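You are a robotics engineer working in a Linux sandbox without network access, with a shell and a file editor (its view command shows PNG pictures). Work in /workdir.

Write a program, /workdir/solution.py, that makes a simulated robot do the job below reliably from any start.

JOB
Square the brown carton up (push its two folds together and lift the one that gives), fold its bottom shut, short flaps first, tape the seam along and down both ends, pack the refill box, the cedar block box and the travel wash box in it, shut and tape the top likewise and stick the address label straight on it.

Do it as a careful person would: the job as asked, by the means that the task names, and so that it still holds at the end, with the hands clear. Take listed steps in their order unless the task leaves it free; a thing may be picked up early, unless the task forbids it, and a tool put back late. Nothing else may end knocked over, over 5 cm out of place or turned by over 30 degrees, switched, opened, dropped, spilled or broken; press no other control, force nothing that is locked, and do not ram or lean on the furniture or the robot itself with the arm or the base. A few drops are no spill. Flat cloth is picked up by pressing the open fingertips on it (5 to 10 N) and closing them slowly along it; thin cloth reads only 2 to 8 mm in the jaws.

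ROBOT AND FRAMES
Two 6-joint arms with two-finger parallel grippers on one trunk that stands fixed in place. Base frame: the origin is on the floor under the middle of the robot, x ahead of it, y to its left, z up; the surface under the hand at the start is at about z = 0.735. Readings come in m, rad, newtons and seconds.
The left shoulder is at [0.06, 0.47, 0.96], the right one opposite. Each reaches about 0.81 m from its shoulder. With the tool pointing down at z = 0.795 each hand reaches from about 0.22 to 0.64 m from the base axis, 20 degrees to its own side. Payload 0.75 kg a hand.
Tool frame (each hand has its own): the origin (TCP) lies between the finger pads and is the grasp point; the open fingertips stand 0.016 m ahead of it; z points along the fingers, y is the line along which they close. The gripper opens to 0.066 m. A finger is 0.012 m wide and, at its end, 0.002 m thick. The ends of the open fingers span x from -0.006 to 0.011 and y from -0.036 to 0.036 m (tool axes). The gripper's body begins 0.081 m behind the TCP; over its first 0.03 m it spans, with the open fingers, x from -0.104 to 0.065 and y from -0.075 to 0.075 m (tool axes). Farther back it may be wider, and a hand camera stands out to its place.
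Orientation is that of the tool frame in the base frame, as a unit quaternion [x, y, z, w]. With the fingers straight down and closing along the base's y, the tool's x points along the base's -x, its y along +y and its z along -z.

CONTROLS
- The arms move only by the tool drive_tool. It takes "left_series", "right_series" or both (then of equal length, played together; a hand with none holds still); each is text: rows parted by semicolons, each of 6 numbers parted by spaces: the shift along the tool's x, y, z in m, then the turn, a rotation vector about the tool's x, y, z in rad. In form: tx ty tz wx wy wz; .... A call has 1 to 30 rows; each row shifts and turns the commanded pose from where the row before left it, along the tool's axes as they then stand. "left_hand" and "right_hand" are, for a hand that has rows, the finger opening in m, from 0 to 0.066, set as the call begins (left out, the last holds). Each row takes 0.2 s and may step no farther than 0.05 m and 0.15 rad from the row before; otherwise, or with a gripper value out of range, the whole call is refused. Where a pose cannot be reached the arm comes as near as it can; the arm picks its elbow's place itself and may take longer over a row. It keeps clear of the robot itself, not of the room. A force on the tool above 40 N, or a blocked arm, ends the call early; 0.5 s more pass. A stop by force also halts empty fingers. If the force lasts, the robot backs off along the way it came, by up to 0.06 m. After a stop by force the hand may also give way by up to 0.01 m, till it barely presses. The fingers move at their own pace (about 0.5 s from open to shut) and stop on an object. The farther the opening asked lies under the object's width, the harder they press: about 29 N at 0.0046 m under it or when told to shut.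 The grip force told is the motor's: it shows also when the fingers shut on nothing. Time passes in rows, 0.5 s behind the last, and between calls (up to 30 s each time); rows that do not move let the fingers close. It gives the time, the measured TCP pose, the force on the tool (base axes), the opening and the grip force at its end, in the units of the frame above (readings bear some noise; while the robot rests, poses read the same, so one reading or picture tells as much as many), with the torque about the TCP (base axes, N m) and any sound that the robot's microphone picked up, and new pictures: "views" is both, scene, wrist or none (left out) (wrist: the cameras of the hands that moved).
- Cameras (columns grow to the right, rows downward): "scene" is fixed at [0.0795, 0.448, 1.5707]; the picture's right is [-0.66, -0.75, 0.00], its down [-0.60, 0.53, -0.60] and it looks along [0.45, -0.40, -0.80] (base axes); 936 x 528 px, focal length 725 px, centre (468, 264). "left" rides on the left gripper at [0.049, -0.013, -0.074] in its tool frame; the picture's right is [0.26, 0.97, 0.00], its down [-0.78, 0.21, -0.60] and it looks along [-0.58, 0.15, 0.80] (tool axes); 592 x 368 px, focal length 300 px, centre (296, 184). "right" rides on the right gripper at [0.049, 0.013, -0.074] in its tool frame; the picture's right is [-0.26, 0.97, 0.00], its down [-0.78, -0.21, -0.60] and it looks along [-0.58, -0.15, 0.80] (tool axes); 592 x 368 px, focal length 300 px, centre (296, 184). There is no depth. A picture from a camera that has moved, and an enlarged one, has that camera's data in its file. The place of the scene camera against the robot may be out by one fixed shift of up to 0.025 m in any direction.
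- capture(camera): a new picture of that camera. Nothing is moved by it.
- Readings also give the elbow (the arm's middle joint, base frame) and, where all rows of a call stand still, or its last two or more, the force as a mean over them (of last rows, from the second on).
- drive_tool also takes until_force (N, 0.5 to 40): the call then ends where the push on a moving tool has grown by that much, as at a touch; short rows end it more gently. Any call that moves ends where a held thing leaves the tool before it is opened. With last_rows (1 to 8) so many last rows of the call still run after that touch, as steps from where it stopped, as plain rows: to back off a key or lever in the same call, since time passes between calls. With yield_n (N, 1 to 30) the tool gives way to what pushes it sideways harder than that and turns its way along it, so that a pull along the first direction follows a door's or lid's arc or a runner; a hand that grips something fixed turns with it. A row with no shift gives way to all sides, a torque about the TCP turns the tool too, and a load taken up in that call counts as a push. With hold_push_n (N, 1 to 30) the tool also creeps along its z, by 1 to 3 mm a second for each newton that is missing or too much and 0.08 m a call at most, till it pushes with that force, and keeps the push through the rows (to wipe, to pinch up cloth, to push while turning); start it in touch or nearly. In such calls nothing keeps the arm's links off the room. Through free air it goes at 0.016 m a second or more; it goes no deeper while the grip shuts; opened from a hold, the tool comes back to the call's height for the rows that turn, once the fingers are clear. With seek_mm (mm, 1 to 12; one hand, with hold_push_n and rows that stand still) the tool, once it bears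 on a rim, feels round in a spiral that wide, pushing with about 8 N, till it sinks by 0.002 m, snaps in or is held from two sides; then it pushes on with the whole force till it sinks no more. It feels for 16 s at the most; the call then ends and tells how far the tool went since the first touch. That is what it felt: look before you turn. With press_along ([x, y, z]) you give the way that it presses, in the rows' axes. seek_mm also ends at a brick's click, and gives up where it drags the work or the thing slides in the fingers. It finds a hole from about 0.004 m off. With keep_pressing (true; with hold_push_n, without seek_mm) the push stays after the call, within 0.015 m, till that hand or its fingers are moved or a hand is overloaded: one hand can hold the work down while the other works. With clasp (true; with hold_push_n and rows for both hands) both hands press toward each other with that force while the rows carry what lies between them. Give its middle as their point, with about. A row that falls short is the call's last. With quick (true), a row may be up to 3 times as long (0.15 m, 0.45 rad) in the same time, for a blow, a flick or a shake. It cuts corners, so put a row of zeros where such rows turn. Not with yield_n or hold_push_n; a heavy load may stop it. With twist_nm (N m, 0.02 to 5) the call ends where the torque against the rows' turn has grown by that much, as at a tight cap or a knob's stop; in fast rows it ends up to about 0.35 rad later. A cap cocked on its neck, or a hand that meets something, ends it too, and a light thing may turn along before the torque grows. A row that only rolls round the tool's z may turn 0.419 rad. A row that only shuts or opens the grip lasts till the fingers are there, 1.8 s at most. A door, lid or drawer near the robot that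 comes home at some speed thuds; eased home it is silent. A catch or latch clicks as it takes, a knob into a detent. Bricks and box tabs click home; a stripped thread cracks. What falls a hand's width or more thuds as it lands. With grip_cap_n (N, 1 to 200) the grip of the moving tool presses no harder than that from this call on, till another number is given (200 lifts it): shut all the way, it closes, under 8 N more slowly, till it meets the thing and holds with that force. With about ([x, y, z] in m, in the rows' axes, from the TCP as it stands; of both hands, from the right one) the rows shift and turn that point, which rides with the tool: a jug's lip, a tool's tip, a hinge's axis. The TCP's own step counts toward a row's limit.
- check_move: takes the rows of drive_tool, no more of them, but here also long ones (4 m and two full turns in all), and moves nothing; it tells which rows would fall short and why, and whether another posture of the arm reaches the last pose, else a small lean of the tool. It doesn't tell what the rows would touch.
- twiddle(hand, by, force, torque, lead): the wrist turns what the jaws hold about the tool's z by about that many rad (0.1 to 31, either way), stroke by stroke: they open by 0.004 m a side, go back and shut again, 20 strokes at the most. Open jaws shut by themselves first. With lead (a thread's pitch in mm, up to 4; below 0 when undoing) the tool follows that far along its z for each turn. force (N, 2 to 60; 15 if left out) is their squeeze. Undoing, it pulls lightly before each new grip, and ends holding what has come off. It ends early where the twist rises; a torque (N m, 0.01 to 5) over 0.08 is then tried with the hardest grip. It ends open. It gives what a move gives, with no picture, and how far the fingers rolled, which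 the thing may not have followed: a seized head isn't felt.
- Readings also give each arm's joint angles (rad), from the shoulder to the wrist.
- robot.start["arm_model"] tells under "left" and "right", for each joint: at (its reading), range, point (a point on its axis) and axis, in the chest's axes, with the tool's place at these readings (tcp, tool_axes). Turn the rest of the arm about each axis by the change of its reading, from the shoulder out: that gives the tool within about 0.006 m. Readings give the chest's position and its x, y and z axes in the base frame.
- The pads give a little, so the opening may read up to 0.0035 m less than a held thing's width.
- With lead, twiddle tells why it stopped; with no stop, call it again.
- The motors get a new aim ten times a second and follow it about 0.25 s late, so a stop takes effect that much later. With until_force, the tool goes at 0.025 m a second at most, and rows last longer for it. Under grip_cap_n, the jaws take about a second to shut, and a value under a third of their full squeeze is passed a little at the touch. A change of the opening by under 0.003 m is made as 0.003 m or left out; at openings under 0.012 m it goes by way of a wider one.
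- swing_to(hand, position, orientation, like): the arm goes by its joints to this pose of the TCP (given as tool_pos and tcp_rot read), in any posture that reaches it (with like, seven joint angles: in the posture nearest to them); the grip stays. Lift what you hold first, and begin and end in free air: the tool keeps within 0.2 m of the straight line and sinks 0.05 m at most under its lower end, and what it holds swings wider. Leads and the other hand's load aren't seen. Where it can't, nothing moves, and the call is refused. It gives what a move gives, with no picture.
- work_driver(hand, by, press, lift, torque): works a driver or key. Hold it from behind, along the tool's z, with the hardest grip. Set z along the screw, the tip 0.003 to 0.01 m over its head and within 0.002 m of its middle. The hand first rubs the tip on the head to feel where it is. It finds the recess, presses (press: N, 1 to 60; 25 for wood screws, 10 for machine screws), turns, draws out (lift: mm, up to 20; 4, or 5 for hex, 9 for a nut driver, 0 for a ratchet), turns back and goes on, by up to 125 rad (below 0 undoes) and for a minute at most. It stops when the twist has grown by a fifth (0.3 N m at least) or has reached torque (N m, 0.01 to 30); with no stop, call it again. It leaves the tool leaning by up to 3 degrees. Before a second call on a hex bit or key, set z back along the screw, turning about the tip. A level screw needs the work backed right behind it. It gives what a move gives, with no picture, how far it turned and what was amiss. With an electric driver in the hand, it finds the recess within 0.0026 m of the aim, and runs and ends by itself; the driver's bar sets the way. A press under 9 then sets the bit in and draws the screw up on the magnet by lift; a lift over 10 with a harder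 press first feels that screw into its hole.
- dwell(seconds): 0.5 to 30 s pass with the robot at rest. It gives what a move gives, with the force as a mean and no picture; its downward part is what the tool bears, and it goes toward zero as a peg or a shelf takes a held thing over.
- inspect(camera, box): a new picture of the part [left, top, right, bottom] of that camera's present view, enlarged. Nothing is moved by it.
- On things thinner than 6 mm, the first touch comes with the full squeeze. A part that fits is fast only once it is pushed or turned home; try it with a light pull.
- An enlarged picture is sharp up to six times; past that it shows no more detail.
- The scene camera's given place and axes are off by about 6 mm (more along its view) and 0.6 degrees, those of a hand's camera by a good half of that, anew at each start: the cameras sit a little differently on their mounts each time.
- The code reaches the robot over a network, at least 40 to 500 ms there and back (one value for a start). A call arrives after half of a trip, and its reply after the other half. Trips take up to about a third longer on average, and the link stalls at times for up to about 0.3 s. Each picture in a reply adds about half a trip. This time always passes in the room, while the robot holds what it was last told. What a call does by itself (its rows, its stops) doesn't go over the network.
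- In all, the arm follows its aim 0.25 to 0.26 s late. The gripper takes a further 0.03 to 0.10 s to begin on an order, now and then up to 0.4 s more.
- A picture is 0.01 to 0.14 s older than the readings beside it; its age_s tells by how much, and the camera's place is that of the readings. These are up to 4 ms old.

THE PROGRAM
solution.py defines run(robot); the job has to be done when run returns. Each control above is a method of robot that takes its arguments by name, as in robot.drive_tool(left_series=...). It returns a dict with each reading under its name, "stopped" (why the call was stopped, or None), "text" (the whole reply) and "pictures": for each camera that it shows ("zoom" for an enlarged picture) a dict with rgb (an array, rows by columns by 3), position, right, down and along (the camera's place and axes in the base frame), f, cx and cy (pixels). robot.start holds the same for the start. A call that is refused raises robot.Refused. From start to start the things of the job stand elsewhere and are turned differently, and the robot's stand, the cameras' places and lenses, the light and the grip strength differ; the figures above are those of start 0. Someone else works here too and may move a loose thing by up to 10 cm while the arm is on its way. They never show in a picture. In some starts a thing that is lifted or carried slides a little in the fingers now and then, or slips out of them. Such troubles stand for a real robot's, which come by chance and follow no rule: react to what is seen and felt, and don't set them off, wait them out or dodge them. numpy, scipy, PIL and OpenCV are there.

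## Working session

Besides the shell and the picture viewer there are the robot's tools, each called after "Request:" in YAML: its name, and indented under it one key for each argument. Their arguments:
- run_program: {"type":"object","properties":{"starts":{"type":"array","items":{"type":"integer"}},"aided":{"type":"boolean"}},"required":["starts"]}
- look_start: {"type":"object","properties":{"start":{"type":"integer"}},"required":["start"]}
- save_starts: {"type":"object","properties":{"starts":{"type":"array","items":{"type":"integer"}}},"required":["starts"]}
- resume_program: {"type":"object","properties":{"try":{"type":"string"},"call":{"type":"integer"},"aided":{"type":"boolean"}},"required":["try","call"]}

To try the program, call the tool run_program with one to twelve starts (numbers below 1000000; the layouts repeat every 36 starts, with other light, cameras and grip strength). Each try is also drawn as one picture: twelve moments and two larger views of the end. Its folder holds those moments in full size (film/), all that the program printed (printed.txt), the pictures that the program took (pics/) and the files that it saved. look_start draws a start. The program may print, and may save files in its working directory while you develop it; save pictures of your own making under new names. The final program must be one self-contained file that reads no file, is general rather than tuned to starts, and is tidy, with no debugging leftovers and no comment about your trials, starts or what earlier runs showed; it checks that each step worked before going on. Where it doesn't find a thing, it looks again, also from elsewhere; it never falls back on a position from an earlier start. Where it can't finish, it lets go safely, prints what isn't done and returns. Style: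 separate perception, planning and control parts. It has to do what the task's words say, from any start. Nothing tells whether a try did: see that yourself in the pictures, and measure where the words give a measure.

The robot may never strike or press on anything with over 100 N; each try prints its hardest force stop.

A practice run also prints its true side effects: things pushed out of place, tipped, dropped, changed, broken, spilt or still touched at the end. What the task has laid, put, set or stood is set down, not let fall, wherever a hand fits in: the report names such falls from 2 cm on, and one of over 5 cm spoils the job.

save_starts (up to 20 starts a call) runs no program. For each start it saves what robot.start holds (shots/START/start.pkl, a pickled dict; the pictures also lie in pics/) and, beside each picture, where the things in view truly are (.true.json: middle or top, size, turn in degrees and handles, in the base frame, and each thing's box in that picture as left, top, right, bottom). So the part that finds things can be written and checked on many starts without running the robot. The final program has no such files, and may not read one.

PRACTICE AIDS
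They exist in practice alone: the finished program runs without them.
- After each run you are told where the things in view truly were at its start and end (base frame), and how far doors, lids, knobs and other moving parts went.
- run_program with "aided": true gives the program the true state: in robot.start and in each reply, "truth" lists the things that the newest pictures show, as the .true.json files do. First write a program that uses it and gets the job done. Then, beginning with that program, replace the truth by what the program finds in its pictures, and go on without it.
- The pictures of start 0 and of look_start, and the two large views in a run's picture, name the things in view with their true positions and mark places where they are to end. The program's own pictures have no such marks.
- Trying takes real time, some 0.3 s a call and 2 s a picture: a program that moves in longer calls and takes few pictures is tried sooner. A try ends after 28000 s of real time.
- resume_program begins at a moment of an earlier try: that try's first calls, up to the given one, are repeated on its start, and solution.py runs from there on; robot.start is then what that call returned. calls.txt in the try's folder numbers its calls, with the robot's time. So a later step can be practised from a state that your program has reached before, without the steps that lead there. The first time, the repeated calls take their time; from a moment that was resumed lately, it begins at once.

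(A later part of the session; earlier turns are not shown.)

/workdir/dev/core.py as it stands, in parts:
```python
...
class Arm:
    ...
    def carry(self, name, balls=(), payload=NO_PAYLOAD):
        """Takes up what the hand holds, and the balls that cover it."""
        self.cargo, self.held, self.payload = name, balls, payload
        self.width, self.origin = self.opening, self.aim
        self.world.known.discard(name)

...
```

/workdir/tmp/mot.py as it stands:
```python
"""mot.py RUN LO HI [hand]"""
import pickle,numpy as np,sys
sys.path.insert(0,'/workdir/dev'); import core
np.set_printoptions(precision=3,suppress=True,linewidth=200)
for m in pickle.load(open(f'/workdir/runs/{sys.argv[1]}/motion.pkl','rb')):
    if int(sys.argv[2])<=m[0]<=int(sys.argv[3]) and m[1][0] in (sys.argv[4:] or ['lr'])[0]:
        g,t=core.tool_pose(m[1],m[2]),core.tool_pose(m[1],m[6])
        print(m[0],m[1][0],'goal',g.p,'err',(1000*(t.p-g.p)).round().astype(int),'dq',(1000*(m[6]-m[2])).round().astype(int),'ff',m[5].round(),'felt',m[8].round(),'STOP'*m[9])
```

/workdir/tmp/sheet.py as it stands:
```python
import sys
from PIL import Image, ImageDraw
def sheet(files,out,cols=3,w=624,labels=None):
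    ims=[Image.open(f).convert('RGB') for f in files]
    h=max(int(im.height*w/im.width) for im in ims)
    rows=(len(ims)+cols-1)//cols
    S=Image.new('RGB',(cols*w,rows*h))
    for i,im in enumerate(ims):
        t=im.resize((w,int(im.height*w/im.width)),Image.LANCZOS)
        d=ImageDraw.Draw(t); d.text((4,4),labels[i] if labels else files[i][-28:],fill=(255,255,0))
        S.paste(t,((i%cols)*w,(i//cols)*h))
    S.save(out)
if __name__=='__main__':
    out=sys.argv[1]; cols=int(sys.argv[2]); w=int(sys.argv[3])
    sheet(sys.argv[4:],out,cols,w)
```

View /workdir/runs/090_start3/film.png

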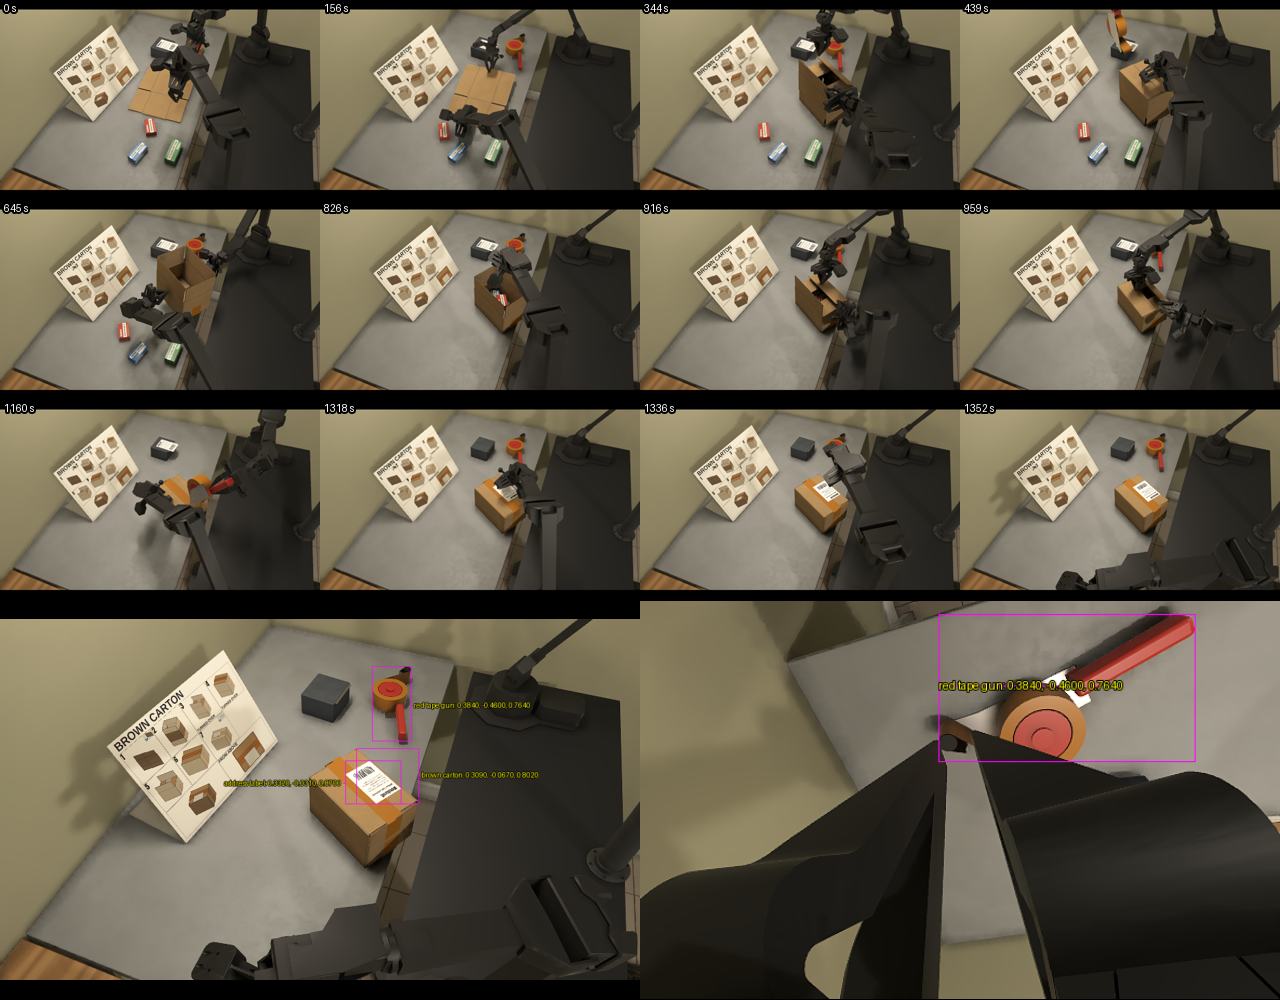

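```bash
cd /workdir && grep -n -B7 -m2 'TROUBLE' runs/090_start18/log.txt | cut -c1-170; grep 'packed cedar' runs/090_start4/log.txt runs/090_start19/log.txt | cut -c1-70; n4=$(grep 'packed cedar' runs/090_start4/log.txt | cut -d' ' -f1); n19=$(grep 'packed cedar' runs/090_start19/log.txt | cut -d' ' -f1); f1=$(ls runs/090_start18/fits/031[0-9]_left.jpg | tail -1); f0=$(ls runs/090_start3/fits/0$(grep -m1 ' seam ' runs/090_start3/log.txt | cut -d' ' -f1 | awk '{print $1-2}')_left.jpg); python3 tmp/sheet.py tmp/s1.png 2 592 $f1 $f0 runs/090_start4/fits/0$((n4-1))_left.jpg runs/090_start19/fits/0$((n19-1))_left.jpg
```

```text
96-301   see l car 0.82(-2 -2 -0) [88 50 90 50 85]
97-301   see l hel 0.65
98-301 held gun 2 [-1.8 0.5 3.9 5.6 -19.4 19.1] [1.1 1.6 1.9 17.1 6.7 15.8] 
99-305   see l car 0.78(-3 -1 0) [87 50 93 50 86]
100-313   see l car 0.71(-3 -0 0) [87 89 91 89 91]
101-314   see s car* 0.94(30 -4 3) [87 89 91 90 91]
102-315 held [-13.3 0.8 0.8] [29.3 14.3 0.0] C[0.299, -0.097, 0.876] y-34 t90 bbf=90 fbf=90 lbf=92 lw=87 rbf=94
103:TROUBLE 315 step 6 the long flaps did not go down together ['tape', 'hold_long_flaps']
--
113-361   see l none ['carton']
114-361   see l hel 0.70
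115-361 held gun 2 [-0.1 -1.1 -0.4 13.4 6.0 6.9] [1.5 1.4 1.5 11.6 6.6 12.8] 
116-364   see l car 0.77(-3 1 0) [87 52 88 52 95]
117-371   see l car 0.73(-3 1 -0) [87 89 91 89 91]
118-372   see s car* 0.92(30 -3 3) [87 89 91 90 91]
119-373 held [-13.1 1.6 0.8] [29.4 14.1 0.0] C[0.294, -0.093, 0.876] y-34 t90 bbf=90 fbf=90 lbf=92 lw=87 rbf=94
120:TROUBLE 373 step 6 the long flaps did not go down together ['tape', 'hold_long_flaps']
runs/090_start4/log.txt:743 packed cedar block box 24.1 [5.7 -11.8 60.
runs/090_start19/log.txt:567 packed cedar block box 21.5 [-3.1 -13.1 6
```

View /workdir/tmp/s1.png

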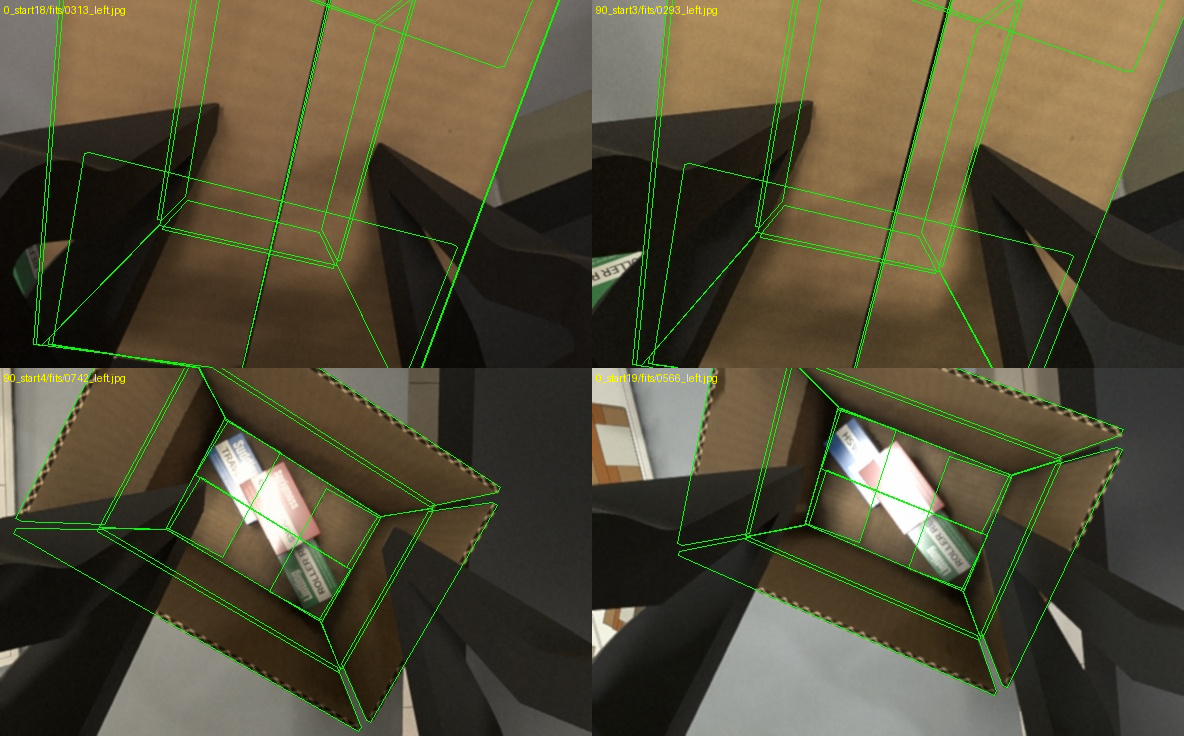

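```bash
cd /workdir && for s in 8 13 25; do grep -m1 -B5 -A2 'TROUBLE' runs/090_start$s/log.txt | cut -c1-190; n=$(grep -m1 TROUBLE runs/090_start$s/log.txt | cut -d' ' -f2); sed -n "$((n-4)),$((n))p" runs/090_start$s/calls.txt | tr '\n' ';'; echo; done; grep 'see s' runs/090_start18/log.txt | head -4 | cut -c1-200; grep -c '' runs/090_start*/log.txt | tr '\n' ' '; grep -h 'left the tool' runs/090_start*/log.txt | wc -l
```

```text
633   see l car 0.94(-0 1 -0) [92 52 91 48 91]
=== 10 fold the top's long flaps done: call 636 t 1088 cpu 4
639   see r gun 0.73(-4 2 -1)
643 gun 21.6 [0.3 1.7 -1.5] 
   STOP 645 stopped in row 1 (right hand): the held thing left the tool; the commanded pose is now the
TROUBLE 645 step 11 the gun slipped out of the hand ['tape', 'fetch_gun', 'shift', 'move', 'move_both']
652   after C[0.312, -0.067, 0.802] y146 t90 [('red tape gun', [0.325, -0.352, 0.764], -72.0, 0)]
655   see r car 1.00 [93 52 91 48 91]
641 1096.9 s drive_tool;642 1098.3 s drive_tool;643 1100.4 s drive_tool;644 1101.9 s drive_tool;645 1103.4 s drive_tool;
349   roll -175 -46 -30 [-177 1 -43] P [0 0 2] rips 17  
   !! 350 heard: snap
351 tape 17 1 bbf=90 btf=2 fbf=90 lbf=90 lw=88 rbf=90
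   STOP 356 stopped in row 1 (right hand): the held thing left the tool; the commanded pose is now the
   !! 356 heard: thud
TROUBLE 356 step 6 the gun slipped out of the hand ['tape', 'run_tape', 'put_gun_back', 'lay_gun', 'move']
361   after  [('red tape gun', [0.316, -0.387, 0.764], -84.0, 0)]
364   see r car 0.74(-8 4 0) [88 89 91 89 91]
352 466.6 s drive_tool;353 467.6 s drive_tool;354 469.0 s drive_tool;355 473.1 s drive_tool;356 474.2 s drive_tool;
36   see s fla 0.97(-6 -6 -1) lea 1.00 gun 0.83(-10 -9 -1) lab 0.60(-17 -9 -0) ref* 0.92(-3 -4 -0) tra 0.73(-2 -8 -1) ced 0.73(-6 -9 -1)
=== 0 find the things done: call 36 t 58 cpu 13
39   see l ced 1.00(-4 -11 -1)
46 box cedar block box 35 0 0 49.6 12.1 [-2.9 0.5 -5.0] 
   STOP 50 stopped in row 6 (left hand): the held thing left the tool; the commanded pose is now the 
TROUBLE 50 step 1 the cedar block box slipped out of the hand ['make_room', 'move_box', 'set_down', 'move', 'move_both']
56   after C[0.404, 0.052, 0.737] y-79 t0 [('cedar block box', [0.618, 0.169, 0.75], -179.0, 0)]
TROUBLE 56 step 1 not found: cedar block box ['look_again']
46 72.8 s drive_tool;47 74.4 s drive_tool;48 75.7 s drive_tool;49 76.5 s drive_tool;50 78.7 s drive_tool;
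0   see s fla 0.87(8 6 0) lea 1.00 gun?* 0.00 ref 0.88(5 1 1) tra 0.98(5 3 0) ced 0.90(6 3 1)
36   see s lea* 1.00 lab? 0.00 tra* 0.98(20 -6 1)
278   see s none ['carton']
314   see s car* 0.94(30 -4 3) [87 89 91 90 91]
runs/090_start1/log.txt:337 runs/090_start10/log.txt:342 runs/090_start13/log.txt:173 runs/090_start18/log.txt:183 runs/090_start19/log.txt:329 runs/090_start2/log.txt:329 runs/090_start21/log.txt:327 runs/090_start25/log.txt:27 runs/090_start3/log.txt:327 runs/090_start4/log.txt:418 runs/090_start7/log.txt:515 runs/090_start8/log.txt:255 20
```

```bash
cd /workdir && python3 tmp/sheet.py tmp/s1.png 2 700 runs/090_start18/fits/0000_scene.jpg runs/090_start18/fits/0036_scene.jpg; head -14 runs/090_start18/log.txt | cut -c1-200; python3 tmp/mot.py 090_start25 46 51 l | cut -c1-200; grep -h 'see s' runs/090_start*/log.txt | grep '\*' | grep -v '^0 ' | cut -c1-150
```

```text
0   see s fla 0.87(8 6 0) lea 1.00 gun?* 0.00 ref 0.88(5 1 1) tra 0.98(5 3 0) ced 0.90(6 3 1)
6   see r lea 0.65 gun 0.72(-19 -10 1) lab?* 0.35
9   see r lea 0.62 gun 0.58(-9 -10 0) lab 1.00(-5 -4 -0)
12   see r fla* 0.84(-1 -5 -1) lea* 0.91 lab 1.00(-6 -8 -0) ref 0.69(28 -12 3)
15   see r fla 0.99(-4 -7 -1) lea 0.84 gun 0.70(-10 -11 -1) lab 1.00(-9 -9 -1)
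18   see r fla 0.99(-3 -7 -1) lea 1.00 tra? 0.31 ced* 0.86(1 -9 -1)
22   see l ref 0.67(26 -13 2) tra?** 0.53 ced* 0.87(49 -6 2)
25   see l lea 0.93 tra* 0.64(-1 -7 -1) ced* 0.58(11 -2 -5)
28   see l fla 0.96(-4 -7 -1) gun 0.73(-10 -11 -1) lab 1.00(-9 -9 -1) ref? 0.44
31   see l lea 1.00 ref? 0.36 tra 0.60(-1 -8 -1) ced? 0.39
34   see l fla 0.96(-4 -7 -1) gun 0.92(-11 -11 -1) lab 1.00(-9 -9 -1)
36   see s lea* 1.00 lab? 0.00 tra* 0.98(20 -6 1)
=== 0 find the things done: call 36 t 62 cpu 14
39   see l ref 0.68(24 -9 0)
46 l goal [0.659 0.175 0.763] err [-3  0 -5] dq [  2  -1  18  -7 -12  -3] ff [0. 0. 0.] felt [ 7. -5.  1.] 
47 l goal [0.659 0.175 0.823] err [-4  0 -9] dq [ 2  6 14  5 -2 -2] ff [0. 0. 0.] felt [ 3. -1. -3.] 
48 l goal [0.595 0.188 0.823] err [-2  2 -6] dq [-1  8  3  4  1  1] ff [0. 0. 0.] felt [ 6. -4. -3.] 
49 l goal [0.595 0.188 0.823] err [0 0 1] dq [-1 -3  4  0 -3 -1] ff [0. 0. 0.] felt [ 1.  0. -4.] 
50 l goal [0.595 0.188 0.763] err [ 9 -4 21] dq [ -3 -26 -13  -8  -3 -10] ff [0. 0. 0.] felt [-1.  0.  3.] STOP
51 l goal [0.605 0.184 0.783] err [0 0 1] dq [ 0  0 -3  3  2 -9] ff [0. 0. 0.] felt [ 0.  0. -2.] 
36   see s fla 0.99(0 -4 -0) lea 1.00 gun 0.90(3 -2 1) lab 1.00(0 -1 -0) tra?** 0.44
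36   see s fla 0.94 lea 1.00 gun 0.85(-13 -3 -1) lab* 1.00(-11 -4 -1) ref 0.98(-2 -3 -1) tra 0.59(-5 -5 -0) ced 1.00(-2 -5 -1)
36   see s lea* 1.00 lab? 0.00 tra* 0.98(20 -6 1)
314   see s car* 0.94(30 -4 3) [87 89 91 90 91]
372   see s car* 0.92(30 -3 3) [87 89 91 90 91]
427   see s car* 0.94(29 -3 3) [87 89 91 90 91]
518   see s car* 0.95(30 -2 3) [87 89 91 90 91]
576   see s car* 0.92(29 -2 3) [87 89 91 90 91]
36   see s fla 0.97(-6 -6 -1) lea 1.00 gun 0.83(-10 -9 -1) lab 0.60(-17 -9 -0) ref* 0.92(-3 -4 -0) tra 0.73(-2 -8 -1) ced 0.73(-6 -9 -1)
1000   see s lab?* 0.28
1004   see s lab?* 0.32
1086   see s lab?* 0.45
1133   see s lab?* 0.17
1137   see s lab?* 0.31
```

View /workdir/tmp/s1.png

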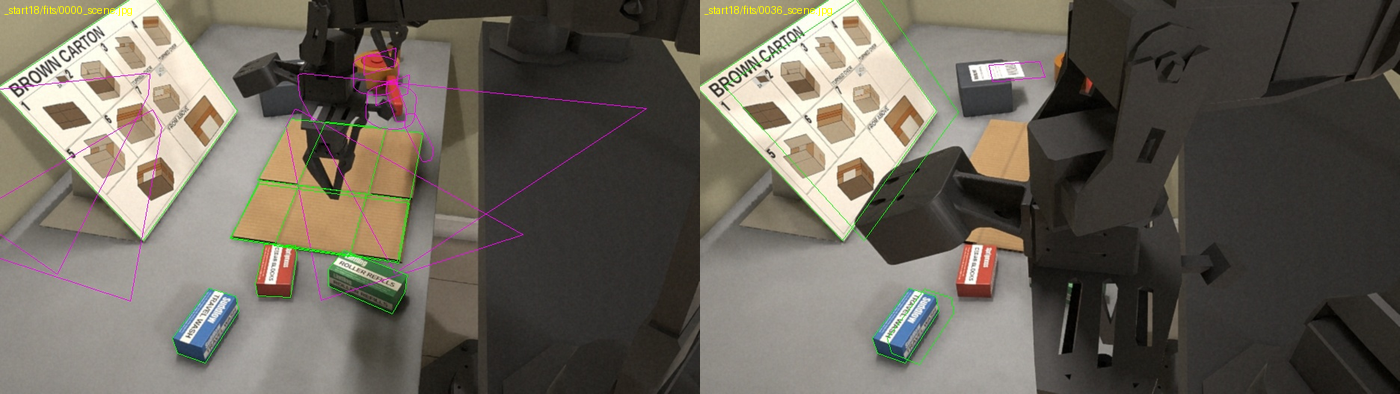

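```bash
cd /workdir && python3 tmp/sheet.py tmp/s1.png 2 592 runs/090_start18/fits/0006_right.jpg runs/090_start18/fits/0009_right.jpg
```

```text
(no output)
```

View /workdir/tmp/s1.png

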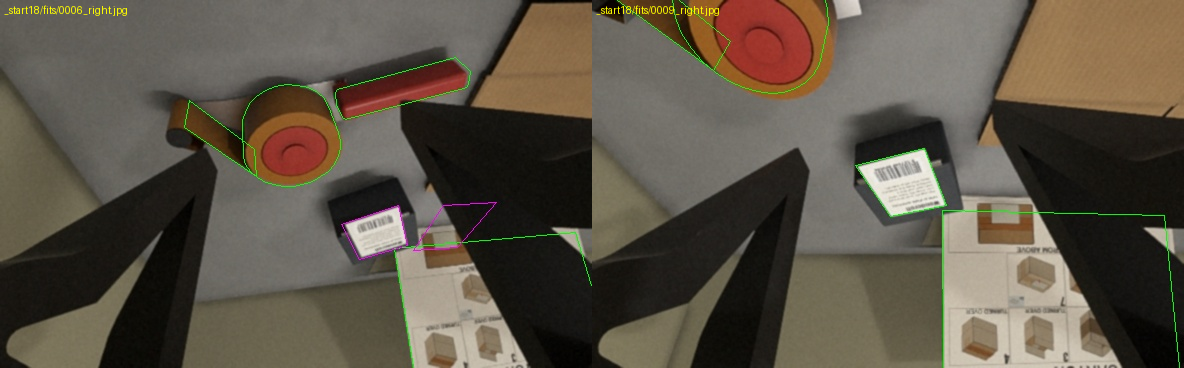

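```bash
cd /workdir && wc -l src/*
```

```text
   172 src/a_base.py
   191 src/b_shapes.py
   475 src/c_vision.py
   137 src/d_plan.py
   291 src/e_poses.py
   332 src/f_control.py
   877 src/g_steps.py
    90 src/z_job.py
  2565 total
```

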